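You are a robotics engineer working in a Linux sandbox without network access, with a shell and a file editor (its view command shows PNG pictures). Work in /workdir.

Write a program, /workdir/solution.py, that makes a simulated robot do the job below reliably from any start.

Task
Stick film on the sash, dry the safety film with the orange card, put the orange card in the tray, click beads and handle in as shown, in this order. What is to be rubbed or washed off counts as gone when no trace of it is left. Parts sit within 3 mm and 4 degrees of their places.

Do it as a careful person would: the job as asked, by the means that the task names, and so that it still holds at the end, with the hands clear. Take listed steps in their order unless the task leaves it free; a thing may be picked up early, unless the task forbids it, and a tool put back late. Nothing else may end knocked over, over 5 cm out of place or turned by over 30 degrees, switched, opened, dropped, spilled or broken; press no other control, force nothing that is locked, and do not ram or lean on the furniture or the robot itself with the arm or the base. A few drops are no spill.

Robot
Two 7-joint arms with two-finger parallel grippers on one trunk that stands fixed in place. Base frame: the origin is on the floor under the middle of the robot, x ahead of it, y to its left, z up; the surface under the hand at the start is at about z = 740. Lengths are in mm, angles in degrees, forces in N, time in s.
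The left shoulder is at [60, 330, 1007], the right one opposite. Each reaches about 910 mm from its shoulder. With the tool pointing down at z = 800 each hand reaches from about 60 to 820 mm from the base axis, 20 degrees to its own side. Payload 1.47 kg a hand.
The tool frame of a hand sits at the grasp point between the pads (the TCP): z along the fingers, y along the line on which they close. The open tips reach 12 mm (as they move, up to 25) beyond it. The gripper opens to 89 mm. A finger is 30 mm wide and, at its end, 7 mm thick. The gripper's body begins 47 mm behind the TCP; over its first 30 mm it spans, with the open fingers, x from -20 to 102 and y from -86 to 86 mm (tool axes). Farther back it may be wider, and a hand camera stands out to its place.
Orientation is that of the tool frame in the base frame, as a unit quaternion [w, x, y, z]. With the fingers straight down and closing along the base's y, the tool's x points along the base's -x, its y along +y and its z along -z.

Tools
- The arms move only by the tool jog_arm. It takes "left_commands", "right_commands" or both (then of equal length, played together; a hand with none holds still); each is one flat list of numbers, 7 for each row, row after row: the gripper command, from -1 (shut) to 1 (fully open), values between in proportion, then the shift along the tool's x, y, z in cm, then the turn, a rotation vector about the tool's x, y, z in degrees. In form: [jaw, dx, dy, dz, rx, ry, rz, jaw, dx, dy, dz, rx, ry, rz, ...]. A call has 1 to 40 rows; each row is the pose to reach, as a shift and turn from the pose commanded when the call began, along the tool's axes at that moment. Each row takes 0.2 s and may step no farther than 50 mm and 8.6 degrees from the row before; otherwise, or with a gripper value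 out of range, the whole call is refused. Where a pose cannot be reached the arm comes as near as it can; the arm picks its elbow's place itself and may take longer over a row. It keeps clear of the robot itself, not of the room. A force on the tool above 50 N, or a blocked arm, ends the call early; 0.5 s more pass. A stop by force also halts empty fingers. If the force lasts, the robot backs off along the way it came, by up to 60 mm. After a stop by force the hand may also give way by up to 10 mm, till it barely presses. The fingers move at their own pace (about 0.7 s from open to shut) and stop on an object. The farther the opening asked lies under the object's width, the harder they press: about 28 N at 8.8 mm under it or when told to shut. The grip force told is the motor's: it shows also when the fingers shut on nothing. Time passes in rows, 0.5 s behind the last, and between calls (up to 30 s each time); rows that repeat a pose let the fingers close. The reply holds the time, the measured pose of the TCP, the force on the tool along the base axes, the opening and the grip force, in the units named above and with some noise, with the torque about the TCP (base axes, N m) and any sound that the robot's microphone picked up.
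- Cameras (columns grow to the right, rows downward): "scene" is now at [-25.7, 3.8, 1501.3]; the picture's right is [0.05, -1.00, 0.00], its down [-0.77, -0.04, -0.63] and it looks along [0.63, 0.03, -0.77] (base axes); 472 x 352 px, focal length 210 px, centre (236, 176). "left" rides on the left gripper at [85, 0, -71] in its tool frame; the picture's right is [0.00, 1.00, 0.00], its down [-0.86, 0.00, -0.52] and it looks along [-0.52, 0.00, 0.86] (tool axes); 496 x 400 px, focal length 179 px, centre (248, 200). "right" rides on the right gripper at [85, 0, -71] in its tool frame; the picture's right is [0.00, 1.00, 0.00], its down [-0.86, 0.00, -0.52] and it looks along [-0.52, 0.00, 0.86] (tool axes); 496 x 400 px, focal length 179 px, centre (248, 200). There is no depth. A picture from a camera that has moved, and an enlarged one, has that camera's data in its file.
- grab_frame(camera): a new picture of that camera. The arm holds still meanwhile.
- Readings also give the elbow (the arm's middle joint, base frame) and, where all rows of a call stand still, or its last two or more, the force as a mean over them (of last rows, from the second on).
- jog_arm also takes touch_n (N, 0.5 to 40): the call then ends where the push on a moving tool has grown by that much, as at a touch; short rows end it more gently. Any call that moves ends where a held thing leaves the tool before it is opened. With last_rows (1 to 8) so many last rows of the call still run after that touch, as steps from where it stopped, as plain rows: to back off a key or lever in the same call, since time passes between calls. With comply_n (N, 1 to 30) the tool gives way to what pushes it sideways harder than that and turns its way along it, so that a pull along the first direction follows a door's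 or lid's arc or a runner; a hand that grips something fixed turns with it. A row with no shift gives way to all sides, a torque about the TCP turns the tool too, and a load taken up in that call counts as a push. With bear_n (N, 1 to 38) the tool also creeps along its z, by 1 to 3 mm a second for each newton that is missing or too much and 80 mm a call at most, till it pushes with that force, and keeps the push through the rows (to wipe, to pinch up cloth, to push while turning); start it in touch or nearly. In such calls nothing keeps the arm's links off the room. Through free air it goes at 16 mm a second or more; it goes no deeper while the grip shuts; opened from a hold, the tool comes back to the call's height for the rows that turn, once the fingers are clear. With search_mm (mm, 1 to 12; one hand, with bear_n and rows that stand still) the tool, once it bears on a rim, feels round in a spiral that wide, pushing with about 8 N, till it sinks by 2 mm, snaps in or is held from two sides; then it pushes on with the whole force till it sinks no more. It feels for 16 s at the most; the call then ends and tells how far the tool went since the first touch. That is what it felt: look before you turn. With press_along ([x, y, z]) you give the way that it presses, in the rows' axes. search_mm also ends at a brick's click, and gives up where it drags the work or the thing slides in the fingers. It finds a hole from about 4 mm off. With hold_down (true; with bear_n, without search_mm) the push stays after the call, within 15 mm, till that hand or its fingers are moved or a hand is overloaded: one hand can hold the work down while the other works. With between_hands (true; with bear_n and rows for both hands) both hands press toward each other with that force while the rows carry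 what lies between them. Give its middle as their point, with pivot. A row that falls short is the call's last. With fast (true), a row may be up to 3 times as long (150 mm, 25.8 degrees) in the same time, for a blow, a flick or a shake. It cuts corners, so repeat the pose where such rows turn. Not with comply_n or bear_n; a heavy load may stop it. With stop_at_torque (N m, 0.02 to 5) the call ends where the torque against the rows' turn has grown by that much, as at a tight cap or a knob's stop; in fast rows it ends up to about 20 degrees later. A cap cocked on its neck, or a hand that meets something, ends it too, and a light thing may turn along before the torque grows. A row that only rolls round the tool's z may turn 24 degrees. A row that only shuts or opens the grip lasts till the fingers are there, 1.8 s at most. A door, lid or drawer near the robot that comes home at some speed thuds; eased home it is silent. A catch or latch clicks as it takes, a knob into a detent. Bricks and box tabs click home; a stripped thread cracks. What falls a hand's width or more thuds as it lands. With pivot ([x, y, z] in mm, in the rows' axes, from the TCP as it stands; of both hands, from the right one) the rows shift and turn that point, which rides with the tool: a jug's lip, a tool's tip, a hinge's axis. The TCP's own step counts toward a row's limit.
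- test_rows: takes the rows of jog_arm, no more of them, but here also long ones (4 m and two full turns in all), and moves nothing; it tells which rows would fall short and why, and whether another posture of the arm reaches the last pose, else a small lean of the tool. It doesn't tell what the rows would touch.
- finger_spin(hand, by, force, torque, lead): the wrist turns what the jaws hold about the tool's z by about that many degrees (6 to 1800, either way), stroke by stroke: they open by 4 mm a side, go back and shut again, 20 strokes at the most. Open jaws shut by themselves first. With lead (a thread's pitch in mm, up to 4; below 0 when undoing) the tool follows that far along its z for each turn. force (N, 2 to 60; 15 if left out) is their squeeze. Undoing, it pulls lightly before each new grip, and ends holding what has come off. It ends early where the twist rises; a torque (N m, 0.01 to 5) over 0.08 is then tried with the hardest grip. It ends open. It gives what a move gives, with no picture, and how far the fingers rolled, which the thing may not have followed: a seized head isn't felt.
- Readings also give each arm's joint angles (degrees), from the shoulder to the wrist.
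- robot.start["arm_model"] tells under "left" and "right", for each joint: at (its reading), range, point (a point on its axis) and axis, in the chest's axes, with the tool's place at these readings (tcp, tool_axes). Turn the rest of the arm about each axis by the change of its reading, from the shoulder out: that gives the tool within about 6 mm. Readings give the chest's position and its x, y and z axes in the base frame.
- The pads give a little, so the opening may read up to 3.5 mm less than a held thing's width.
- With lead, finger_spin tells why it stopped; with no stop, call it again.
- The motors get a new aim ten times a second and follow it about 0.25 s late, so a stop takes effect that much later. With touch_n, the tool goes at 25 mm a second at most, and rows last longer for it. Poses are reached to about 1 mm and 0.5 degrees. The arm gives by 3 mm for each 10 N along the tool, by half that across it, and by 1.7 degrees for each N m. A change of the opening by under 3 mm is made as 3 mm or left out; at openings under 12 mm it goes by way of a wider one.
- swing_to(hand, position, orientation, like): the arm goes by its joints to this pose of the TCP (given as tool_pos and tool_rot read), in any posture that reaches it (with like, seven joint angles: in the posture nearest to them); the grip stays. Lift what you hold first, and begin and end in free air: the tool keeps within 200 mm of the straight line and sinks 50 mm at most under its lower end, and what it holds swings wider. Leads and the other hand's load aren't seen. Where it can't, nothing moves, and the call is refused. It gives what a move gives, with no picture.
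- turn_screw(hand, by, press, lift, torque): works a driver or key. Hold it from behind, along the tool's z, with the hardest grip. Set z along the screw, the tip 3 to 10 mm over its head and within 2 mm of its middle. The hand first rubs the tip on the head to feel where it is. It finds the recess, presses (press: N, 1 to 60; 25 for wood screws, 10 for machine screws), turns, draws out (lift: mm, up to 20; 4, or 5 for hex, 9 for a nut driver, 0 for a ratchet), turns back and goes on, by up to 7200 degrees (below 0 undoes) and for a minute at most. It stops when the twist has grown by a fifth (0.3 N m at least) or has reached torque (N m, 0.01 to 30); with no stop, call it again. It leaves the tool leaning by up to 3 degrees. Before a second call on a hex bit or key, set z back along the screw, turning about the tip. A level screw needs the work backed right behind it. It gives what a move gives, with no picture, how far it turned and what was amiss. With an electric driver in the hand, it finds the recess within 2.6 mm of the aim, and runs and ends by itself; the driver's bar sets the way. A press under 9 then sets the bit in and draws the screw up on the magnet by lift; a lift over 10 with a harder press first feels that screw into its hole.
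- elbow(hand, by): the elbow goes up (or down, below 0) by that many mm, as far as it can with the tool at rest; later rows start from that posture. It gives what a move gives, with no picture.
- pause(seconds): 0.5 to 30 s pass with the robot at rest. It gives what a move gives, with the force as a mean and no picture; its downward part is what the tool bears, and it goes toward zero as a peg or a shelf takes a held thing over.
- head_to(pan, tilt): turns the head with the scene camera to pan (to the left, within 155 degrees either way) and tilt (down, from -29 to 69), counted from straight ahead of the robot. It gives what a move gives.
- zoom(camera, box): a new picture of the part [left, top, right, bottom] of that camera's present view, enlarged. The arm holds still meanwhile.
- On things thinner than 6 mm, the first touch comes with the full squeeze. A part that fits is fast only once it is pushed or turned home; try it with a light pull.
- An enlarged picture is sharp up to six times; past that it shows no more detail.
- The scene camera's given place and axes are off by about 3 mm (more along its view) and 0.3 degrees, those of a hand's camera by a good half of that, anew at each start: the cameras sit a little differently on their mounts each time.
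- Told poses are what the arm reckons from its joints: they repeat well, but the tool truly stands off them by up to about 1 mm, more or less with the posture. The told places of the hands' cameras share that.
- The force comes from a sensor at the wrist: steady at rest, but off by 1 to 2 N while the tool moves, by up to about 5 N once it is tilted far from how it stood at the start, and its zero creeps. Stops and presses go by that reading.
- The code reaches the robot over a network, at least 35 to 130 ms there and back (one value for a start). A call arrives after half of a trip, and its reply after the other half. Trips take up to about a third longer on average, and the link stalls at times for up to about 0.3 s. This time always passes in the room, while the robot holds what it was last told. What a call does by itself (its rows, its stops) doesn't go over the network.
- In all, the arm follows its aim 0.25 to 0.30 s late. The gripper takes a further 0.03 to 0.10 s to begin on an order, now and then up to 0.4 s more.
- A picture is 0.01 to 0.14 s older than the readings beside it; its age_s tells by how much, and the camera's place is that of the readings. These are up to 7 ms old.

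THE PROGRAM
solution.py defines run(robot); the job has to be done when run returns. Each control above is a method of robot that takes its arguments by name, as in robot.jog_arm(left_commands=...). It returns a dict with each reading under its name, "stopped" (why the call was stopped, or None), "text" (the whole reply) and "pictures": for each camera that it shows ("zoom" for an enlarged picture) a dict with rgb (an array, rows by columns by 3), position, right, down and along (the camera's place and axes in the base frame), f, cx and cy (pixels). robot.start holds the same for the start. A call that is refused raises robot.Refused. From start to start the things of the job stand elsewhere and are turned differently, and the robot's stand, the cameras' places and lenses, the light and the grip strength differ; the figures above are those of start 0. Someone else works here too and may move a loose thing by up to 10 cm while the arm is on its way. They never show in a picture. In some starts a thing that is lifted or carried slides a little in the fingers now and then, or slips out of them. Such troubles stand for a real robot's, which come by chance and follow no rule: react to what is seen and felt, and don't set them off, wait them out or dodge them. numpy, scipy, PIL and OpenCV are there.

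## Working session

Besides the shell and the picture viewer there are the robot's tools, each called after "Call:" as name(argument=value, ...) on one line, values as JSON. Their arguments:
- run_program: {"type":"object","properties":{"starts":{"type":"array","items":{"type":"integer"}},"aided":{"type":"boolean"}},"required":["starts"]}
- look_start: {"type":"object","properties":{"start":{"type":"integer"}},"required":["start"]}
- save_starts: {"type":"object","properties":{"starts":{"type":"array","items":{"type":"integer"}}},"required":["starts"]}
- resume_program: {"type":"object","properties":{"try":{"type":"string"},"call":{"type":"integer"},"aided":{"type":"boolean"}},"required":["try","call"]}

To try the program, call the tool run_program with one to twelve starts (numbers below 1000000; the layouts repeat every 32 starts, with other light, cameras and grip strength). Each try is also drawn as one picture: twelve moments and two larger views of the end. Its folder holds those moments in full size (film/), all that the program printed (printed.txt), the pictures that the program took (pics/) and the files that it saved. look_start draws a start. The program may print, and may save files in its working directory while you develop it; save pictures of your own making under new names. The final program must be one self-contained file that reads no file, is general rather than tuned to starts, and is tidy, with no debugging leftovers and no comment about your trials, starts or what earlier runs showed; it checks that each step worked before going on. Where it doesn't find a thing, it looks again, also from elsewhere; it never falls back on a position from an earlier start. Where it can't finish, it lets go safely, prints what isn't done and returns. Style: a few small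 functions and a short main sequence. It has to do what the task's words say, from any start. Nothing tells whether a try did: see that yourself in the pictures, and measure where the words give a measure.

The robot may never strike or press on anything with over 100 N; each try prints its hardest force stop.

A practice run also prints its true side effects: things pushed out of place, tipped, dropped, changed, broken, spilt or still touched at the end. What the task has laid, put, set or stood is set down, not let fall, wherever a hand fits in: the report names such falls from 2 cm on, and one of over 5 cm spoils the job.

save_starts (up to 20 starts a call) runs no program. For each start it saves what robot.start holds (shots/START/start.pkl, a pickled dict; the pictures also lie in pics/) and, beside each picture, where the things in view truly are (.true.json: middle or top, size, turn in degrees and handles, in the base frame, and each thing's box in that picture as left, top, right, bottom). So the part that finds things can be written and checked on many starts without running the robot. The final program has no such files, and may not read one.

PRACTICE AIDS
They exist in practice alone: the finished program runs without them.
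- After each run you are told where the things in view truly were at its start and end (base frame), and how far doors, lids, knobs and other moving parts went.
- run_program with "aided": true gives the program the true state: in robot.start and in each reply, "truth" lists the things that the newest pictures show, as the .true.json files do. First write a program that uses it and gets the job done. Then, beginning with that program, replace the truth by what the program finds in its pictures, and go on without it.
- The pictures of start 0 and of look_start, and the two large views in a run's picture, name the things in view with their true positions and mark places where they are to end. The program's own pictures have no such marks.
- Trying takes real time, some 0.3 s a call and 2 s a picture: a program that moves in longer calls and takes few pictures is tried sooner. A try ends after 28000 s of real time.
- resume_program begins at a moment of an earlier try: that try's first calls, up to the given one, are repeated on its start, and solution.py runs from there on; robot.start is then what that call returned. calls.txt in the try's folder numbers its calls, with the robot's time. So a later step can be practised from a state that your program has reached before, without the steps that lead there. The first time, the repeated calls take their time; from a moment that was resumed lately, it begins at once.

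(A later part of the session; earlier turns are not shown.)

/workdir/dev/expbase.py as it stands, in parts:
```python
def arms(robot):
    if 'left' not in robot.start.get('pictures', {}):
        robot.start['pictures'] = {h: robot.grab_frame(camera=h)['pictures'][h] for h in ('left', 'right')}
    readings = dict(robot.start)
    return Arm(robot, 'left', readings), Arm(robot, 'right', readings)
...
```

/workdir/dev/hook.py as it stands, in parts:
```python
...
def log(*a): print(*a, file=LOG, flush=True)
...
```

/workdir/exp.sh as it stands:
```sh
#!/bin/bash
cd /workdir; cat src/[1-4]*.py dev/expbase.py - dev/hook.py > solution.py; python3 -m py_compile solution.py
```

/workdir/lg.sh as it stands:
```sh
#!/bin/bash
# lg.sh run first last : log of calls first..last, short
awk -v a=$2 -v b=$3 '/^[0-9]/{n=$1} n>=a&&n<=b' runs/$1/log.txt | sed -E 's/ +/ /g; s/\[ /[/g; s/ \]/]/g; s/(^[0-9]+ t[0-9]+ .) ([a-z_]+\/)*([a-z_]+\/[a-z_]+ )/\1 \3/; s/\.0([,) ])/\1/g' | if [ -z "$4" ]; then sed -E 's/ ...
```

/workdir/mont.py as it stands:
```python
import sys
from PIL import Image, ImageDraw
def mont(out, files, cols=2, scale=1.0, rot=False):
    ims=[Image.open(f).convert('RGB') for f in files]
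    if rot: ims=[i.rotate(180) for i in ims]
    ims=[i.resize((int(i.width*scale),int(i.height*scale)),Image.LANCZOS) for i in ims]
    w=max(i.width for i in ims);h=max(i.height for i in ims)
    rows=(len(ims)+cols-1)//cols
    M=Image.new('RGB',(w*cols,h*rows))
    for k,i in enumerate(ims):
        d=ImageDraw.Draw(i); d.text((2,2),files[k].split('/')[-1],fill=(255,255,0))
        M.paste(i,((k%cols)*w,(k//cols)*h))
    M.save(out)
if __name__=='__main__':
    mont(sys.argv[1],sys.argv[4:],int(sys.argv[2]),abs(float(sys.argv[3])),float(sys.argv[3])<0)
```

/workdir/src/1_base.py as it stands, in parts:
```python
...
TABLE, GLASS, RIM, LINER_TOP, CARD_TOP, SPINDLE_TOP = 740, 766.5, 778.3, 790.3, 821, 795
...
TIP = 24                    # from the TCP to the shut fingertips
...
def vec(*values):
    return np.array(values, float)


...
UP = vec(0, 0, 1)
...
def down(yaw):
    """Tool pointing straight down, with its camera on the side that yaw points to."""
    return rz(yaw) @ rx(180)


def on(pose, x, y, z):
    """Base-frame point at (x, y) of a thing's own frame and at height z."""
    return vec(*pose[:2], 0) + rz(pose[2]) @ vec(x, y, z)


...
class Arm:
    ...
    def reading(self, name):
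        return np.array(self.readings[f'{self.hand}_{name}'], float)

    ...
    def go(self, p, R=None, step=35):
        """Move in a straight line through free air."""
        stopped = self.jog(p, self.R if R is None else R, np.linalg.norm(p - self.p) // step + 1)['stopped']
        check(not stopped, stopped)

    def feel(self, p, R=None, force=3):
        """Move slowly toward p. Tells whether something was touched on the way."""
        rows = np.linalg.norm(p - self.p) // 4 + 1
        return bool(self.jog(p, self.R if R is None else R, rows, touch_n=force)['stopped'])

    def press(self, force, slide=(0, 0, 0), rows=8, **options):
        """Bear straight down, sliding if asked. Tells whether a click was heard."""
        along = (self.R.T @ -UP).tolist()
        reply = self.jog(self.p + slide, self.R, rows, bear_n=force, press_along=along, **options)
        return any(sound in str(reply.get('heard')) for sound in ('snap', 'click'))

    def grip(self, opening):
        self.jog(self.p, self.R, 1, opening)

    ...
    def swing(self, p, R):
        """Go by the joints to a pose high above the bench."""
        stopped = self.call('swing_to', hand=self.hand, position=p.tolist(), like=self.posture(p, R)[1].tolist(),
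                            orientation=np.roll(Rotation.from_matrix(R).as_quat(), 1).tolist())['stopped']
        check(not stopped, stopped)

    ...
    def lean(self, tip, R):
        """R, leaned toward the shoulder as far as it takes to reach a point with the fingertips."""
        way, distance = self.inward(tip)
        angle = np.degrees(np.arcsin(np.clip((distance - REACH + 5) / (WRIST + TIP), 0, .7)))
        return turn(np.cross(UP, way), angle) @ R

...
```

Call:
run_program(starts=[0,1,2,3,4,5,6,7], aided=true)

```text
start 0: the program ran to its end; ended at 73 s after 53 calls; force stops 0; side effects: none; picture: runs/035_start0/film.png
truly, at the start (base frame, mm): safety film middle [644.0, 210.0, 790.0], turned -90.0 degrees; orange card middle [463.0, 135.0, 785.0], turned -90.0 degrees; tray top [512.0, 312.0, 744.0], turned -102.0 degrees; long bead middle [778.0, -457.0, 745.0], turned -91.0 degrees; short bead middle [423.0, -88.0, 745.0], turned -173.0 degrees; long bead middle [735.0, -358.0, 745.0], turned -88.0 degrees; short bead middle [438.0, -338.0, 745.0], turned 168.0 degrees; sash handle middle [617.0, -383.0, 749.0], turned 42.0 degrees; small sash middle [590.0, -100.0, 773.0], turned -90.0 degrees
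truly, at the end (base frame, mm): safety film middle [589.0, -100.0, 773.0], turned -88.0 degrees; orange card middle [463.0, 135.0, 785.0], turned -90.0 degrees; tray top [512.0, 312.0, 744.0], turned -102.0 degrees; long bead middle [778.0, -457.0, 745.0], turned -91.0 degrees; short bead middle [423.0, -88.0, 745.0], turned -173.0 degrees; long bead middle [735.0, -358.0, 745.0], turned -88.0 degrees; short bead middle [438.0, -338.0, 745.0], turned 168.0 degrees; sash handle middle [617.0, -383.0, 749.0], turned 42.0 degrees; small sash middle [590.0, -100.0, 773.0], turned -90.0 degrees; sash leaflet middle [910.0, -102.0, 873.0], turned -92.0 degrees
0 False [766.0, 779.0]

start 1: the program ran to its end; ended at 75 s after 53 calls; force stops 0; side effects: none; picture: runs/035_start1/film.png
truly, at the start (base frame, mm): safety film middle [644.0, 210.0, 790.0], turned -90.0 degrees; orange card middle [463.0, 135.0, 785.0], turned -90.0 degrees; tray top [458.0, 302.0, 744.0], turned -87.0 degrees; long bead middle [491.0, -311.0, 745.0], turned -4.0 degrees; short bead middle [538.0, -455.0, 745.0], turned -3.0 degrees; long bead middle [738.0, -444.0, 750.0], turned -94.0 degrees; short bead middle [439.0, -118.0, 745.0], turned -1.0 degrees; sash handle middle [788.0, -418.0, 749.0], turned 104.0 degrees; drip tray middle [458.0, 302.0, 751.0], turned -87.0 degrees; small sash middle [590.0, -100.0, 773.0], turned -90.0 degrees
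truly, at the end (base frame, mm): safety film middle [590.0, -100.0, 767.0], turned -90.0 degrees; orange card middle [463.0, 135.0, 785.0], turned -90.0 degrees; tray top [458.0, 302.0, 744.0], turned -87.0 degrees; long bead middle [491.0, -311.0, 745.0], turned -4.0 degrees; short bead middle [538.0, -455.0, 745.0], turned -3.0 degrees; long bead middle [738.0, -444.0, 750.0], turned -94.0 degrees; short bead middle [439.0, -118.0, 745.0], turned -1.0 degrees; sash handle middle [788.0, -418.0, 749.0], turned 104.0 degrees; small sash middle [590.0, -100.0, 773.0], turned -90.0 degrees; sash leaflet middle [925.0, -104.0, 873.0], turned -90.0 degrees; drip tray middle [458.0, 302.0, 751.0], turned -87.0 degrees
1 False [766.0, 767.0]

start 2: the program ran to its end; ended at 78 s after 53 calls; force stops 0; side effects: none; picture: runs/035_start2/film.png
truly, at the start (base frame, mm): safety film middle [644.0, 310.0, 790.0], turned -90.0 degrees; orange card middle [463.0, 235.0, 785.0], turned -90.0 degrees; tray top [513.0, 432.0, 744.0], turned -101.0 degrees; long bead middle [665.0, -368.0, 745.0], turned -114.0 degrees; short bead middle [452.0, -220.0, 745.0], turned 71.0 degrees; long bead middle [767.0, -136.0, 745.0], turned -106.0 degrees; short bead middle [428.0, -57.0, 745.0], turned -170.0 degrees; sash handle middle [483.0, -343.0, 749.0], turned -128.0 degrees; small sash middle [590.0, 0.0, 773.0], turned -90.0 degrees; drip tray middle [513.0, 432.0, 751.0], turned -101.0 degrees
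truly, at the end (base frame, mm): safety film middle [589.0, 0.0, 767.0], turned -90.0 degrees; orange card middle [463.0, 235.0, 785.0], turned -90.0 degrees; tray top [513.0, 432.0, 744.0], turned -101.0 degrees; long bead middle [665.0, -368.0, 745.0], turned -114.0 degrees; short bead middle [452.0, -220.0, 745.0], turned 71.0 degrees; long bead middle [767.0, -136.0, 745.0], turned -106.0 degrees; short bead middle [428.0, -57.0, 745.0], turned -170.0 degrees; sash handle middle [483.0, -343.0, 749.0], turned -128.0 degrees; small sash middle [590.0, 0.0, 773.0], turned -90.0 degrees; sash leaflet middle [935.0, -13.0, 873.0], turned -88.0 degrees
2 False [766.0, 767.0]

start 3: the program ran to its end; ended at 79 s after 53 calls; force stops 0; side effects: none; picture: runs/035_start3/film.png
truly, at the start (base frame, mm): safety film middle [594.0, 160.0, 790.0], turned -90.0 degrees; orange card middle [413.0, 85.0, 785.0], turned -90.0 degrees; tray top [434.0, 233.0, 744.0], turned -89.0 degrees; long bead middle [592.0, -570.0, 745.0], turned 17.0 degrees; short bead middle [380.0, -224.0, 745.0], turned 164.0 degrees; long bead middle [678.0, -411.0, 745.0], turned 67.0 degrees; short bead middle [590.0, -411.0, 745.0], turned 8.0 degrees; sash handle middle [497.0, -393.0, 749.0], turned -44.0 degrees; drip tray middle [434.0, 233.0, 751.0], turned -89.0 degrees; small sash middle [540.0, -150.0, 773.0], turned -90.0 degrees
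truly, at the end (base frame, mm): safety film middle [539.0, -150.0, 773.0], turned -89.0 degrees; orange card middle [413.0, 85.0, 785.0], turned -90.0 degrees; tray top [434.0, 233.0, 744.0], turned -89.0 degrees; long bead middle [592.0, -570.0, 745.0], turned 17.0 degrees; short bead middle [380.0, -224.0, 745.0], turned 164.0 degrees; long bead middle [678.0, -411.0, 745.0], turned 67.0 degrees; short bead middle [590.0, -411.0, 745.0], turned 8.0 degrees; sash handle middle [497.0, -393.0, 749.0], turned -44.0 degrees; small sash middle [540.0, -150.0, 773.0], turned -90.0 degrees; sash leaflet middle [853.0, -145.0, 873.0], turned -87.0 degrees; drip tray middle [434.0, 233.0, 751.0], turned -89.0 degrees
3 False [766.0, 779.0]

start 4: the program ran to its end; ended at 76 s after 53 calls; force stops 0; side effects: none; picture: runs/035_start4/film.png
truly, at the start (base frame, mm): safety film middle [644.0, 260.0, 790.0], turned -90.0 degrees; orange card middle [463.0, 185.0, 785.0], turned -90.0 degrees; tray top [508.0, 372.0, 744.0], turned -115.0 degrees; long bead middle [442.0, -283.0, 745.0], turned 100.0 degrees; short bead middle [421.0, -56.0, 745.0], turned 6.0 degrees; long bead middle [756.0, -291.0, 745.0], turned 71.0 degrees; short bead middle [577.0, -354.0, 745.0], turned 85.0 degrees; sash handle middle [598.0, -428.0, 749.0], turned -153.0 degrees; drip tray middle [508.0, 372.0, 751.0], turned -115.0 degrees; small sash middle [590.0, -50.0, 773.0], turned -90.0 degrees
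truly, at the end (base frame, mm): safety film middle [588.0, -48.0, 775.0], turned -88.0 degrees; orange card middle [463.0, 185.0, 785.0], turned -90.0 degrees; tray top [508.0, 372.0, 744.0], turned -115.0 degrees; long bead middle [442.0, -283.0, 745.0], turned 100.0 degrees; short bead middle [421.0, -56.0, 745.0], turned 6.0 degrees; long bead middle [756.0, -291.0, 745.0], turned 71.0 degrees; short bead middle [577.0, -354.0, 745.0], turned 85.0 degrees; sash handle middle [598.0, -428.0, 749.0], turned -153.0 degrees; small sash middle [590.0, -50.0, 773.0], turned -90.0 degrees; sash leaflet middle [936.0, -121.0, 873.0], turned -85.0 degrees
0 False [766.0, 783.0]

start 5: the program ran to its end; ended at 74 s after 53 calls; force stops 0; side effects: sash film is still touched; picture: runs/035_start5/film.png
truly, at the start (base frame, mm): safety film middle [594.0, 260.0, 790.0], turned -90.0 degrees; orange card middle [413.0, 185.0, 785.0], turned -90.0 degrees; tray top [455.0, 372.0, 744.0], turned -56.0 degrees; long bead middle [481.0, -505.0, 745.0], turned -166.0 degrees; short bead middle [396.0, -396.0, 745.0], turned 137.0 degrees; long bead middle [758.0, -382.0, 745.0], turned -26.0 degrees; short bead middle [533.0, -356.0, 745.0], turned 79.0 degrees; sash handle middle [625.0, -327.0, 749.0], turned -94.0 degrees; small sash middle [540.0, -50.0, 773.0], turned -90.0 degrees; drip tray middle [455.0, 372.0, 751.0], turned -56.0 degrees
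truly, at the end (base frame, mm): safety film middle [444.0, -59.0, 845.0], turned -161.0 degrees; orange card middle [413.0, 185.0, 785.0], turned -90.0 degrees; tray top [455.0, 372.0, 744.0], turned -56.0 degrees; long bead middle [481.0, -505.0, 745.0], turned -166.0 degrees; short bead middle [396.0, -396.0, 745.0], turned 137.0 degrees; long bead middle [758.0, -382.0, 745.0], turned -26.0 degrees; short bead middle [533.0, -356.0, 745.0], turned 79.0 degrees; sash handle middle [625.0, -327.0, 749.0], turned -94.0 degrees; small sash middle [540.0, -50.0, 773.0], turned -90.0 degrees; sash leaflet middle [780.0, -56.0, 873.0], turned -90.0 degrees
1 True [740.0, 950.0]

start 6: the program ran to its end; ended at 76 s after 53 calls; force stops 0; side effects: sash film is still touched; picture: runs/035_start6/film.png
truly, at the start (base frame, mm): safety film middle [644.0, 310.0, 790.0], turned -90.0 degrees; orange card middle [463.0, 235.0, 785.0], turned -90.0 degrees; tray top [524.0, 433.0, 744.0], turned -84.0 degrees; long bead middle [557.0, -244.0, 745.0], turned 159.0 degrees; short bead middle [626.0, -430.0, 745.0], turned 71.0 degrees; long bead middle [698.0, -353.0, 745.0], turned -170.0 degrees; short bead middle [759.0, -135.0, 745.0], turned 174.0 degrees; sash handle middle [437.0, 2.0, 749.0], turned -76.0 degrees; small sash middle [590.0, 0.0, 773.0], turned -90.0 degrees; drip tray middle [524.0, 433.0, 751.0], turned -84.0 degrees
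truly, at the end (base frame, mm): safety film middle [543.0, -42.0, 867.0], turned -139.0 degrees; orange card middle [463.0, 235.0, 785.0], turned -90.0 degrees; tray top [524.0, 433.0, 744.0], turned -84.0 degrees; long bead middle [557.0, -244.0, 745.0], turned 159.0 degrees; short bead middle [626.0, -430.0, 745.0], turned 71.0 degrees; long bead middle [698.0, -353.0, 745.0], turned -170.0 degrees; short bead middle [759.0, -135.0, 745.0], turned 174.0 degrees; sash handle middle [437.0, 2.0, 749.0], turned -76.0 degrees; small sash middle [590.0, 0.0, 773.0], turned -90.0 degrees; sash leaflet middle [918.0, 7.0, 873.0], turned -91.0 degrees
2 False [769.0, 966.0]

start 7: the program ran to its end; ended at 82 s after 53 calls; force stops 0; side effects: sash film is still touched; picture: runs/035_start7/film.png
truly, at the start (base frame, mm): safety film middle [594.0, 210.0, 790.0], turned -90.0 degrees; orange card middle [413.0, 135.0, 785.0], turned -90.0 degrees; tray top [410.0, 277.0, 744.0], turned -96.0 degrees; long bead middle [643.0, -398.0, 745.0], turned 114.0 degrees; short bead middle [472.0, -369.0, 745.0], turned 89.0 degrees; long bead middle [486.0, -530.0, 745.0], turned 65.0 degrees; short bead middle [588.0, -273.0, 745.0], turned -93.0 degrees; sash handle middle [787.0, -368.0, 749.0], turned 175.0 degrees; small sash middle [540.0, -100.0, 773.0], turned -90.0 degrees; drip tray middle [410.0, 277.0, 751.0], turned -96.0 degrees; sash leaflet middle [823.0, -89.0, 873.0], turned -91.0 degrees
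truly, at the end (base frame, mm): safety film middle [504.0, -79.0, 866.0], turned 102.0 degrees; orange card middle [413.0, 135.0, 785.0], turned -90.0 degrees; tray top [410.0, 277.0, 744.0], turned -96.0 degrees; long bead middle [643.0, -398.0, 745.0], turned 114.0 degrees; short bead middle [472.0, -369.0, 745.0], turned 89.0 degrees; long bead middle [486.0, -530.0, 745.0], turned 65.0 degrees; short bead middle [588.0, -273.0, 745.0], turned -93.0 degrees; sash handle middle [787.0, -368.0, 749.0], turned 175.0 degrees; small sash middle [540.0, -100.0, 773.0], turned -90.0 degrees; sash leaflet middle [823.0, -89.0, 873.0], turned -91.0 degrees; drip tray middle [410.0, 277.0, 751.0], turned -96.0 degrees
3 False [766.0, 965.0]
```

```bash
cd /workdir; for s in 0 4 1 5 2 6 3 7; do echo "start $s"; grep PEEL runs/035_start$s/log.txt | head -11 | sed -E 's/ +/ /g; s/\[ /[/g; s/ \]/]/g; s/PEEL //; s/\.0$//' | awk 'NR%2==1' ; done; python3 mont.py tmp/m.png 4 0.62 $(for s in 0 1 2 3 4 5 6 7; do ls runs/035_start$s/pics/*zoom.png | tail -1; done)
```

```text
start 0
 0 0 [-0.1 -0.5 -0.6] [0.1 0.6 -0.2] [-0.05 0.03 -0.08] 0.4 -90
 0 4 [0.7 -0.5 1.2] [5. -2. -10.5] [0.15 0.23 0.13] 0.4 -90
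 0 8 [-0.1 -1.8 13.9] [-0.2 -4.4 -0.7] [-0. -0.12 -0.13] 0.8 -89
 0 12 [0.1 -2.1 11.3] [0.2 -5.9 -0.7] [-0.02 -0.32 -0.02] 0.8 -89
 0 16 [0. -1.4 14.9] [-0.5 0.4 -0.3] [-0.06 -0.04 -0.] 0.8 -85
 0 20 [-0.1 -3.2 19.7] [-0.3 0.2 -0.2] [-0.04 -0.04 -0.] 0.8 -85
start 4
 0 0 [0.7 0.1 0.9] [1.5 -1.4 3.4] [-0.16 0.14 -0.04] 0.5 -90
 0 4 [1.2 0.1 1.6] [9.3 0.6 -3.9] [-0.09 0.31 -0.05] 0.5 -90
 0 8 [-0.3 -2. 12.1] [6.1 -1.7 -0.1] [-0.19 -0.05 -0.06] 0.7 -90
 0 12 [-0.6 -2.4 11.7] [5.9 -3.3 -0.3] [-0.17 -0.21 0.01] 0.7 -89
 0 16 [-0. -2.4 15.2] [3.6 -4.7 -0.6] [-0.07 -0.27 0.] 0.7 -90
 0 20 [0.5 -2. 21.8] [0. 0.1 -0.3] [-0.01 -0.02 0.01] 0.7 -81
start 1
 1 0 [-1. 0.1 0.3] [-0.8 -0.1 -0.1] [0.1 0.04 0.05] 0.4 -90
 1 4 [-0.3 0. 1.1] [-7. -1.3 -3.] [0.39 0.3 -0.05] 0.4 -90
 1 8 [1.7 -0.8 5.5] [-10.1 -1.8 -12.4] [0.75 0.26 0.38] 2.7 -90
 1 12 [14.6 4.2 18.] [0.3 0.1 -0.3] [0. 0. 0.] 0.4 -89
 1 16 [3.5 0.4 15.8] [0.1 0. 0.] [0.01 0. 0.] 0.4 -90
 1 20 [2.8 0.3 19.5] [0.4 0.2 0.] [0.04 -0.04 -0.] 0.4 -91
start 5
 1 0 [-0.1 -0.1 0.1] [0. -0.1 1.4] [-0.03 0.01 -0.07] 0.3 -90
 1 4 [0.5 -0.5 1.4] [-1.6 -3.3 -7.1] [0.35 0.25 0.11] 0.3 -90
 1 8 [0.7 -1.9 7.1] [-9.3 -7.9 -12.8] [0.73 0.07 0.39] 1.2 -90
 1 12 [2.4 0.2 11.6] [0.3 -0.1 -0.2] [0.03 0.02 -0.01] 0.9 -88
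 1 16 [3.2 0.1 15.7] [0.2 -0.2 -0.1] [0.03 0.04 0.] 0.9 -87
 1 20 [3.6 0.3 19.9] [0.2 -0.1 0.] [0.03 0.03 -0.01] 0.9 -86
start 2
 2 0 [0.2 0.5 -0.2] [2.2 0.6 0.] [-0.06 0.01 0.03] 0.5 -90
 2 4 [1.2 0.3 2.] [1.6 -0.2 -6.5] [0.17 0.21 0.19] 0.5 -90
 2 8 [2.6 -1.5 6.2] [2.1 -3. -10.6] [0.28 0.2 0.28] 0.5 -90
 2 12 [2.5 -4.3 18.] [-0.8 -3.5 -1.4] [0.06 -0.09 -0.06] 0.5 -90
 2 16 [1.5 -4.8 20.2] [2.9 -1.5 -0.7] [-0.09 -0.05 -0.05] 0.5 -90
 2 20 [2. -6.3 24.2] [2.9 -1.4 -0.6] [-0.09 0.05 -0.06] 0.5 -90
start 6
 2 0 [0.5 -0.6 1.] [1.1 0.7 1.2] [-0.13 -0.07 -0.09] 0.3 -90
 2 4 [1.3 -0.9 2.7] [3.2 -0.2 -4.4] [-0. 0.11 0.11] 0.3 -90
 2 8 [2.2 -1.4 9.5] [0.3 -1.6 -0.6] [-0.01 -0.12 0.] 0.3 -90
 2 12 [2.6 -2.1 15.1] [0.4 -0.5 -0.5] [-0.04 -0.08 -0.01] 0.3 -90
 2 16 [2.6 -2.8 19.6] [0.5 -2.2 -1.] [-0.06 -0.1 -0.05] 0.3 -90
 2 20 [2.7 -4. 24.4] [0.3 -2.7 -1.7] [-0.08 -0.11 -0.08] 0.3 -90
start 3
 3 0 [0.2 -0.2 0.5] [1.9 -0.1 1.7] [-0.12 0.02 -0.05] 0.4 -90
 3 4 [0.3 -2.2 3.6] [2.7 -1.3 1.2] [-0.14 -0.04 -0.09] 0.4 -90
 3 8 [0. -4.2 7.6] [4. -2.4 0.1] [-0.09 -0.06 -0.09] 0.4 -90
 3 12 [0. -6.4 11.4] [3.3 -3.7 -0.1] [-0.16 -0.07 -0.15] 0.4 -90
 3 16 [0. -8.8 15.2] [4.5 -3.8 -0.4] [-0.14 -0.14 -0.06] 0.4 -90
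 3 20 [-0.2 -11.3 18.] [4.4 -3.6 -0.1] [-0.11 -0.25 -0.04] 0.4 -90
start 7
 3 0 [-1. -0.6 0.1] [-0.5 -0.4 0.2] [-0.02 0.06 -0.07] 0.4 -90
 3 4 [-0.4 -2.1 4.4] [-3.3 -1.7 0.2] [0.06 0.01 -0.03] 0.4 -90
 3 8 [-0.3 -3.8 7.2] [-3.9 -2.5 0.1] [0.12 -0.01 -0.08] 0.4 -90
 3 12 [-0.1 -6.1 11.2] [-5.3 -2.1 -0.2] [0.14 -0.11 0.03] 0.4 -90
 3 16 [-0.3 -8.8 15.] [-5.7 -2.1 -0.1] [0.14 -0.03 -0.04] 0.4 -90
 3 20 [0.9 -10.6 18.2] [-5.9 -1.1 0.] [0.17 -0.13 0.09] 0.4 -91
```

```bash
cd /workdir; for s in 5 6 7 2; do echo "start $s"; ./lg.sh 035_start$s 45 52 | grep -v "tray\|card\|bead\|handle" | cut -c1-110 | sed 's/T safety film//' | paste -s -d' ' | sed -E 's/ ([0-9]+ t[0-9]+)/\n\1/g' | cut -c1-170; done
```

```text
start 5
45 t64 l go [481.5 17.2 812.5] F [-2 0 0] gap 0.3    (542, -51, 790) -89 15 (766, 813) rel [-68. 21. 61.]
46 t65 l feel {'t': 2} [481.8 19.4 808.6] F [-1 0 0] gap 0.3 TOUCH   (542, -50, 787) -89 11 (766, 808) rel [-70. 22. 60.]
47 t66 l grip [482. 19.3 808.9] F [0 0 0] gap 12.1    (539, -50, 785) -89 5 (766, 804) rel [-70. 18. 59.]
48 t69 l go [444. 19.9 840.5] F [0 0 0] gap 12.1    (502, -49, 802) -88 26 (766, 838) rel [-69. 7. 69.]
49 t69 l rise/go [443.3 19.8 870.4] F [0 0 0] gap 12.1    (494, -44, 820) -94 33 (766, 873) rel [-64. -7. 71.]
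50 t70 l rise/go [443.7 19.9 910.1] F [0 0 0] gap 12.1    (492, -19, 838) -98 50 (766, 910) rel [-39. -24. 83.]
51 t73 l look_down/swing [471.2 -48.9 939.1] F [0 0 0] gap 12.1    (446, -64, 843) -156 103 (740, 946) rel [-45. 15. 89.]
52 t74 l look_down/go [471.4 -48.8 939.7] F [0 0 0] gap 12.1    (444, -59, 845) -161 99 (740, 950) rel [-47. 10. 87.]
start 6
45 t66 l go [531.3 67.3 812.4] F [0 1 1] gap 0.3    (588, -2, 789) -92 14 (766, 811) rel [-69. 18. 59.]
46 t67 l feel {'t': 2} [531.3 67.8 803.4] F [0 0 1] gap 0.3    (589, -1, 784) -90 6 (766, 802) rel [-69. 22. 56.]
47 t68 l grip [530.6 68.2 802.8] F [0 0 1] gap 11.9    (589, 1, 781) -89 3 (766, 797) rel [-68. 21. 58.]
48 t71 l go [492.4 67.1 834.9] F [0 0 1] gap 11.9    (552, 1, 801) -88 24 (766, 835) rel [-66. 12. 67.]
49 t71 l rise/go [492.2 67.4 864.8] F [0 0 0] gap 11.9    (548, 4, 816) -92 29 (766, 866) rel [-64. -1. 74.]
50 t72 l rise/go [492. 67.3 910.4] F [-1 1 1] gap 11.9    (539, 30, 838) -98 50 (766, 910) rel [-38. -25. 82.]
51 t75 l look_down/swing [521.8 0.1 939.7] F [0 0 0] gap 11.9    (543, -43, 867) -138 40 (767, 966) rel [6. 43. 76.]
52 t76 l look_down/go [522. 1.3 939.7] F [0 0 0] gap 11.9    (543, -42, 867) -139 40 (769, 966) rel [6. 43. 76.]
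start 7
45 t69 l go [482.8 -32.8 812.] F [0 0 0] gap 0.4    (540, -101, 789) -92 15 (766, 812) rel [-69. 18. 58.]
46 t70 l feel {'t': 2} [482.2 -31.2 803.1] F [0 0 0] gap 0.4    (539, -100, 785) -91 7 (766, 803) rel [-69. 23. 55.]
47 t71 l grip [482. -31.1 802.9] F [0 0 0] gap 12    (539, -99, 782) -89 2 (766, 798) rel [-68. 21. 57.]
48 t74 l go [443.5 -31.2 834.6] F [0 0 0] gap 12    (502, -99, 801) -88 24 (766, 836) rel [-68. 12. 66.]
49 t75 l rise/go [443.7 -30.8 864.8] F [0 0 0] gap 12    (500, -93, 817) -92 28 (766, 867) rel [-62. 0. 74.]
50 t76 l rise/go [443.7 -31.3 910.4] F [0 0 0] gap 12    (490, -70, 838) -99 50 (766, 910) rel [-39. -25. 82.]
51 t81 l look_down/swing [472.9 -99.1 939.1] F [0 0 0] gap 12    (504, -79, 866) 102 103 (766, 965) rel [15. -20. 78.]
52 t82 l look_down/go [472.9 -99.3 939.1] F [0 0 0] gap 12 
start 2
45 t68 l go [531.2 66.5 811.8] F [0 0 0] gap 0.7    (590, 1, 789) -89 15 (766, 811) rel [-66. 20. 59.]
46 t69 l feel {'t': 2} [532.3 66.7 802.3] F [0 0 0] gap 0.5    (590, 0, 784) -90 8 (766, 801) rel [-67. 23. 56.]
47 t70 l grip [532.2 66.7 802.1] F [0 0 0] gap 12    (589, 0, 781) -90 0 (766, 795) rel [-67. 20. 57.]
48 t73 l go [493.5 66.6 834.] F [0 0 0] gap 12    (589, 0, 767) -90 0 (766, 767) rel [-67. 10. 116.]
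49 t74 l rise/go [493.7 66.2 864.4] F [0 0 0] gap 12 
50 t75 l rise/go [493.2 66.4 910.1] F [0 0 0] gap 12 
51 t77 l look_down/swing [522.5 -1.3 939.3] F [0 0 0] gap 12 
52 t78 l look_down/go [521.7 -0.2 939.1] F [0 0 0] gap 12 
```

View /workdir/tmp/m.png

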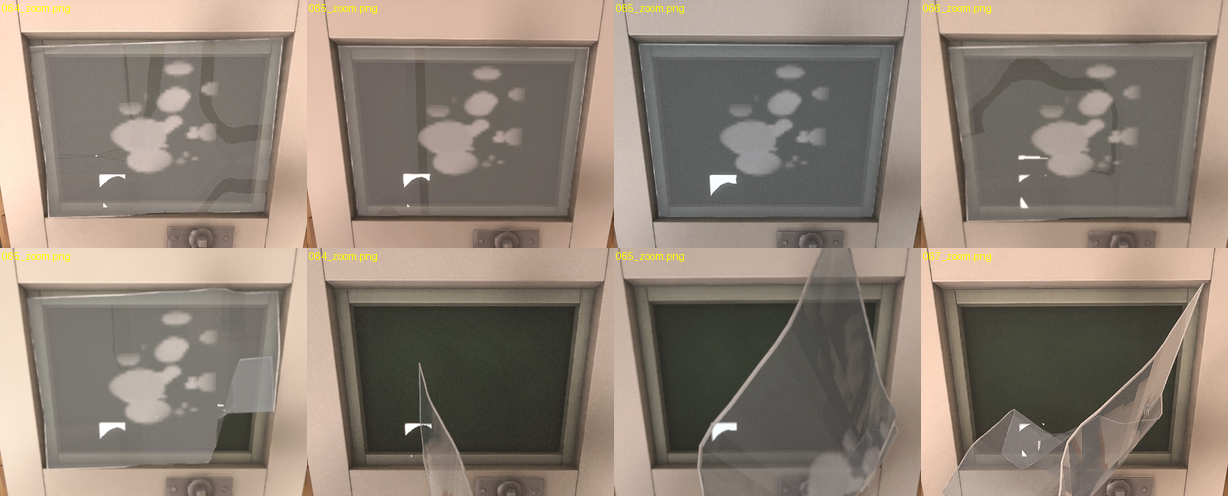

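```bash
cd /workdir; ./exp.sh <<'E'
def run(robot):
    arm, right = arms(robot)
    sash = vec(540, -100, 0); arm.sash = right.sash = sash
    arm.opening = 12
    spot = on(sash, 30, 55, GLASS)
    right.grip(0)
    R = right.lean(spot, down(0))
    right.swing(spot + 130*UP - TIP*R[:,2], R)
    right.go(spot + 25*UP - TIP*R[:,2], R)
    right.feel(spot - 3*UP - TIP*R[:,2], R)
    right.press(10, rows=3, hold_down=True)
    for k in range(10):
        arm.go(arm.p - 3 * arm.R[:, 2])
        log('      F', arm.reading('contact_force'), right.reading('contact_force'), right.p)
    arm.go(arm.p - 30 * arm.R[:, 2])
    right.go(right.p+30*UP)
E
```

```text
(no output)
```

Call:
resume_program(try="035_start7", call=47, aided=true)

```text
start 7: the program ran to its end; ended at 94 s after 19 calls; force stops 0; side effects: none; picture: runs/036_start7/film.png
truly, at the start (base frame, mm): safety film middle [594.0, 210.0, 790.0], turned -90.0 degrees; orange card middle [413.0, 135.0, 785.0], turned -90.0 degrees; tray top [410.0, 277.0, 744.0], turned -96.0 degrees; long bead middle [643.0, -398.0, 745.0], turned 114.0 degrees; short bead middle [472.0, -369.0, 745.0], turned 89.0 degrees; long bead middle [486.0, -530.0, 745.0], turned 65.0 degrees; short bead middle [588.0, -273.0, 745.0], turned -93.0 degrees; sash handle middle [787.0, -368.0, 749.0], turned 175.0 degrees; small sash middle [540.0, -100.0, 773.0], turned -90.0 degrees; drip tray middle [410.0, 277.0, 751.0], turned -96.0 degrees; sash leaflet middle [823.0, -89.0, 873.0], turned -91.0 degrees
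truly, at the end (base frame, mm): safety film middle [539.0, -99.0, 773.0], turned -89.0 degrees; orange card middle [413.0, 135.0, 785.0], turned -90.0 degrees; tray top [410.0, 277.0, 744.0], turned -96.0 degrees; long bead middle [643.0, -398.0, 745.0], turned 114.0 degrees; short bead middle [472.0, -369.0, 745.0], turned 89.0 degrees; long bead middle [486.0, -530.0, 745.0], turned 65.0 degrees; short bead middle [588.0, -273.0, 745.0], turned -93.0 degrees; sash handle middle [787.0, -368.0, 749.0], turned 175.0 degrees; small sash middle [540.0, -100.0, 773.0], turned -90.0 degrees; sash leaflet middle [823.0, -89.0, 873.0], turned -91.0 degrees; drip tray middle [410.0, 277.0, 751.0], turned -96.0 degrees
```

```bash
cd /workdir; d=$(ls -d runs/036*); ./lg.sh $(basename $d) 1 60 | grep -v "look_down\|rise\|bead\|handle\|tray\|card" | cut -c1-120
```

```text
1 t73 r grip [299.8 -450.1 1049.9] F [0 0 0] gap 0 
 T safety film (539, -99, 782) -89 2 (766, 798) rel [240. -350. 268.]
2 t76 r swing [569.8 -46.4 920.3] F [0 0 0] gap 0 
3 t78 r go [570.2 -43.4 816.1] F [0 0 1] gap 0 
4 t81 r feel {'t': 3} [569.6 -45.2 790.7] F [0 0 1] gap 0 TOUCH
 T safety film (539, -99, 782) -89 1 (766, 798) rel [-31. 54. 9.]
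5 t82 r press {'b': 10} [569.8 -45. 790.5] F [-6 -4 12] gap 0 
 T safety film (539, -99, 782) -89 0 (766, 798) rel [-31. 54. 9.]
6 t83 l go [479.3 -31.3 804.5] F [0 0 0] gap 12 
 T safety film (539, -99, 782) -89 0 (766, 797) rel [-68. 21. 60.]
 F [-0.1 0.5 -0.3] [-5. -2.9 10.6] [569.9 -45. 790.5]
7 t84 l go [477.9 -31.4 806.9] F [0 0 0] gap 12 
 F [-0.2 0.1 0.2] [-4.3 -2.7 9.] [569.9 -44.9 790.5]
8 t85 l go [475. -31.6 809.3] F [0 0 0] gap 12 
 F [0. 0.3 -0.2] [-4.2 -2.7 8.8] [570. -44.9 790.5]
9 t86 l go [472.4 -31.2 810.3] F [0 0 0] gap 12 
 F [0.1 0.4 0.] [-5.3 -3.1 10.9] [570. -44.9 790.5]
10 t87 l go [470.1 -31.2 812.5] F [0 0 0] gap 12 
 F [0. 0.4 0.] [-4.7 -2.9 9.8] [570.1 -44.8 790.5]
11 t88 l go [468. -31.4 814.9] F [0 0 0] gap 12 
 F [-0.1 0.3 0.1] [-5.4 -3.1 10.8] [570.1 -44.8 790.5]
12 t88 l go [465.4 -31.7 816.2] F [-1 1 1] gap 12 
 T safety film (539, -99, 781) -89 0 (766, 796) rel [-67. 21. 79.]
 F [-1.2 0.6 0.8] [-4.1 -2.7 9.] [570.3 -44.7 790.4]
13 t89 l go [463.8 -31.5 818.9] F [0 0 0] gap 12 
 T safety film (539, -99, 773) -89 0 (766, 779) rel [-68. 13. 87.]
 F [-0.2 0.1 0.] [-5. -3.2 10.6] [570.4 -44.7 790.4]
14 t90 l go [461.5 -31.2 820.3] F [0 0 0] gap 12 
 F [0. 0.1 -0.2] [-5.1 -3.1 10.9] [570.4 -44.7 790.4]
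15 t91 l go [458.4 -31.2 822.8] F [0 0 0] gap 12 
 F [-0.1 0.5 0.] [-5. -3.1 10.4] [570.5 -44.7 790.4]
16 t92 l go [435.6 -31. 841.7] F [0 0 0] gap 12 
17 t94 r go [568.7 -44.9 813.7] F [0 0 0] gap 0 
```

```bash
cd /workdir && ls && cat build.sh exp.sh lg.sh && cat src/1_base.py
```

```text
__pycache__
build.sh
dev
ds.py
exp.sh
last.sh
lg.sh
mk.sh
mont.py
pics
runs
shots
solution.py
src
start0
t1.py
t2.py
tmp
viz.py
#!/bin/bash
# build.sh            -> final program;   build.sh "film card beads" -> development build with log
cd /workdir
cat src/*.py > solution.py
if [ -n "$1" ]; then echo "STAGES='$1'" >> solution.py; cat dev/hook.py >> solution.py; fi
python3 -m pyflakes solution.py 2>/dev/null || python3 -m py_compile solution.py
#!/bin/bash
cd /workdir; cat src/[1-4]*.py dev/expbase.py - dev/hook.py > solution.py; python3 -m py_compile solution.py
#!/bin/bash
# lg.sh run first last : log of calls first..last, short
awk -v a=$2 -v b=$3 '/^[0-9]/{n=$1} n>=a&&n<=b' runs/$1/log.txt | sed -E 's/ +/ /g; s/\[ /[/g; s/ \]/]/g; s/(^[0-9]+ t[0-9]+ .) ([a-z_]+\/)*([a-z_]+\/[a-z_]+ )/\1 \3/; s/\.0([,) ])/\1/g' | if [ -z "$4" ]; then sed -E 's/ q \[[^]]*\]//'; else cat; fi | cut -c1-200
"""Glaze a small sash: stick the film on, dry it with the card, put the card in the tray,
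then click in the four beads and the handle.

Lengths are in mm, angles in degrees. A pose on the bench is (x, y, yaw) in the base frame.
"""
import cv2
import numpy as np
from scipy.ndimage import gaussian_filter1d
from scipy.spatial.transform import Rotation

TABLE, GLASS, RIM, LINER_TOP, CARD_TOP, SPINDLE_TOP = 740, 766.5, 778.3, 790.3, 821, 795
LONG, SHORT, BEAD_WIDTH, BEAD_HEIGHT = 199, 116, 11, 20
SPINDLE = (-88, -40)        # on the sash
TIP = 24                    # from the TCP to the shut fingertips
CARD_EDGE = 69              # from the TCP to the wiping edge of the held card
WRIST = 247                 # from the TCP back to the wrist
REACH = 700                 # from shoulder to wrist, with some bend left in the elbow


class Failed(Exception):
    """A step did not work out."""


def check(condition, trouble):
    if not condition:
        raise Failed(trouble)


# ---------------------------------------------------------------- geometry

def vec(*values):
    return np.array(values, float)


def turn(axis, angle):
    return cv2.Rodrigues(np.radians(angle) * np.asarray(axis, float))[0]


def rx(angle):
    return turn((1, 0, 0), angle)


def ry(angle):
    return turn((0, 1, 0), angle)


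def rz(angle):
    return turn((0, 0, 1), angle)


UP = vec(0, 0, 1)
CAMERA, CAMERA_AXES = vec(85, 0, -71), ry(-31) @ rz(90)


def down(yaw):
    """Tool pointing straight down, with its camera on the side that yaw points to."""
    return rz(yaw) @ rx(180)


def on(pose, x, y, z):
    """Base-frame point at (x, y) of a thing's own frame and at height z."""
    return vec(*pose[:2], 0) + rz(pose[2]) @ vec(x, y, z)


def project(camera, points):
    ray = np.asarray(points) - camera['position']
    scale = camera['f'] / (ray @ camera['along'])
    return np.stack([camera['cx'] + scale * (ray @ camera['right']),
                     camera['cy'] + scale * (ray @ camera['down'])], -1)


# ---------------------------------------------------------------- arms

class Chain:
    """Kinematics of one arm, used to choose postures away from the joint limits."""

    def __init__(self, start, hand):
        model = start['arm_model'][hand]
        self.at, self.limits = np.array(model['at']), np.array(model['range'])
        self.points = np.array(model['point']) + start['chest position']
        self.axes = np.array(model['axis']) / np.linalg.norm(model['axis'], axis=1)[:, None]
        self.tcp = np.array(model['tcp']) + start['chest position']
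        self.tool = Rotation.from_matrix(np.transpose(model['tool_axes'])).as_matrix()

    def forward(self, q):
        R, shift, points, axes = np.eye(3), np.zeros(3), [], []
        for point, axis, angle in zip(self.points, self.axes, q - self.at):
            points.append(R @ point + shift)
            axes.append(R @ axis)
            R = R @ turn(axis, angle)
            shift = points[-1] - R @ point
        return R @ self.tcp + shift, R @ self.tool, np.array(points), np.array(axes)

    def solve(self, p, R, q):
        rest = q * [1, 1, 1, 1, 0, 1, 0]
        for k in range(60):
            p_now, R_now, points, axes = self.forward(q)
            miss = np.r_[(p - p_now) / 300, cv2.Rodrigues(R @ R_now.T)[0].ravel()]
            J = np.vstack([np.cross(axes, p_now - points).T / 300, axes.T])
            inverse = J.T @ np.linalg.inv(J @ J.T + 1e-3 * np.eye(6))
            step = np.degrees(inverse @ miss) + (k < 40) * .3 * (np.eye(7) - inverse @ J) @ (rest - q)
            q = np.clip(q + step / max(1, np.abs(step).max() / 23), self.limits[:, 0] + 3, self.limits[:, 1] - 3)
        return q, 300 * np.linalg.norm(miss)

    def posture(self, p, R, near):
        """Cost and joint angles of the most comfortable posture for a tool pose."""
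        options = []
        for seed in [vec(20, 0, 0, 105, q5, 75, q7) for q5 in (0, 80, -80) for q7 in (-120, 0, 120)]:
            q, miss = self.solve(p, R, seed)
            margin = np.abs(q[:, None] - self.limits).min()
            options.append((100 * miss + .3 * np.abs(q[[1, 2, 4]]).sum() + 5 * max(0, 30 - margin)
                            + .1 * np.abs(q - near).sum(), q))
        return min(options, key=lambda option: option[0])


class Arm:
    """One arm, moved in base-frame poses. Both arms share `readings`, the newest reply."""

    def __init__(self, robot, hand, readings):
        self.robot, self.hand, self.readings = robot, hand, readings
        self.chain = Chain(robot.start, hand)
        self.shoulder = self.chain.points[0]
        self.opening, self.camera_shift, self.sash = 89, np.zeros(3), None

    def reading(self, name):
        return np.array(self.readings[f'{self.hand}_{name}'], float)

    p = property(lambda self: self.reading('tool_pos'))
    R = property(lambda self: Rotation.from_quat(np.roll(self.reading('tool_rot'), -1)).as_matrix())
    gap = property(lambda self: float(self.reading('finger_gap')))

    def call(self, tool, **arguments):
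        try:
            reply = getattr(self.robot, tool)(**arguments)
        except self.robot.Refused as refusal:
            raise Failed(f'{tool} was refused: {refusal}') from None
        self.readings.update(reply)
        return reply

    def jog(self, p, R, rows, opening=None, **options):
        shift = self.R.T @ (p - self.p) / 10
        spin = Rotation.from_matrix(self.R.T @ R).as_rotvec(degrees=True)
        rows = min(40, int(max(rows, np.linalg.norm(spin) // 7.5 + 1)))
        before, self.opening = self.opening, self.opening if opening is None else min(opening, 89)
        commands = [[2 * (before + (self.opening - before) * t) / 89 - 1, *shift * t, *spin * t]
                    for t in np.arange(1, rows + 1) / rows]
        return self.call('jog_arm', **{f'{self.hand}_commands': np.ravel(commands).tolist()}, **options)

    def go(self, p, R=None, step=35):
        """Move in a straight line through free air."""
        stopped = self.jog(p, self.R if R is None else R, np.linalg.norm(p - self.p) // step + 1)['stopped']
        check(not stopped, stopped)

    def feel(self, p, R=None, force=3):
        """Move slowly toward p. Tells whether something was touched on the way."""
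        rows = np.linalg.norm(p - self.p) // 4 + 1
        return bool(self.jog(p, self.R if R is None else R, rows, touch_n=force)['stopped'])

    def press(self, force, slide=(0, 0, 0), rows=8, **options):
        """Bear straight down, sliding if asked. Tells whether a click was heard."""
        along = (self.R.T @ -UP).tolist()
        reply = self.jog(self.p + slide, self.R, rows, bear_n=force, press_along=along, **options)
        return any(sound in str(reply.get('heard')) for sound in ('snap', 'click'))

    def grip(self, opening):
        self.jog(self.p, self.R, 1, opening)

    def holds(self, width, tolerance=2.5):
        return self.opening == 0 and abs(self.gap - width) < tolerance

    def posture(self, p, R):
        return self.chain.posture(p, R, self.reading('joint angles'))

    def swing(self, p, R):
        """Go by the joints to a pose high above the bench."""
        stopped = self.call('swing_to', hand=self.hand, position=p.tolist(), like=self.posture(p, R)[1].tolist(),
                            orientation=np.roll(Rotation.from_matrix(R).as_quat(), 1).tolist())['stopped']
        check(not stopped, stopped)

    def inward(self, p):
        """Level direction and distance from p to the shoulder."""
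        way = (self.shoulder - p) * (1, 1, 0)
        return way / np.linalg.norm(way), np.linalg.norm(way)

    def lean(self, tip, R):
        """R, leaned toward the shoulder as far as it takes to reach a point with the fingertips."""
        way, distance = self.inward(tip)
        angle = np.degrees(np.arcsin(np.clip((distance - REACH + 5) / (WRIST + TIP), 0, .7)))
        return turn(np.cross(UP, way), angle) @ R

    def rise(self, height=910):
        """Draw the hand up out of the work, and a little toward the shoulder if it is far out."""
        if self.p[2] < height - 5:
            self.go(self.p + 30 * UP)
            way, distance = self.inward(self.p)
            self.go(self.p + max(0, height - self.p[2]) * UP + np.clip(distance - 640, 0, 80) * way)

    def park(self):
        self.rise()
        self.swing(vec(300, np.sign(self.shoulder[1]) * 450, 1050), down(0))

    def picture(self, point, half):
        """Enlarged hand-camera picture of the level rectangle with the given half sides round a point."""
        right, below, along = (self.R @ CAMERA_AXES).T
        camera = dict(self.robot.start['pictures'][self.hand], position=self.p + self.R @ CAMERA,
                      right=right, down=below, along=along)
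        corners = project(camera, [point + vec(a * half[0], b * half[1], 0) for a in (-1, 1) for b in (-1, 1)])
        size = camera['rgb'].shape[1::-1]
        box = np.r_[np.clip(corners.min(0), 0, np.subtract(size, 80)), np.clip(corners.max(0), 80, size)]
        picture = self.call('zoom', camera=self.hand, box=box.astype(int).tolist())['pictures']['zoom']
        return dict(picture, position=picture['position'] + self.R @ self.camera_shift)

    def look_down(self, point, height, half, yaw=0):
        """Picture of a point from straight above it."""
        R = rz(yaw) @ ry(-12) @ down(0)
        p = point + height * UP - R @ CAMERA
        stretch = p - WRIST * R[:, 2] - self.shoulder
        p = p - stretch * max(0, 1 - REACH / np.linalg.norm(stretch))
        self.rise()
        self.swing(p, R)
        self.go(p, R)
        return self.picture(point, half)
```

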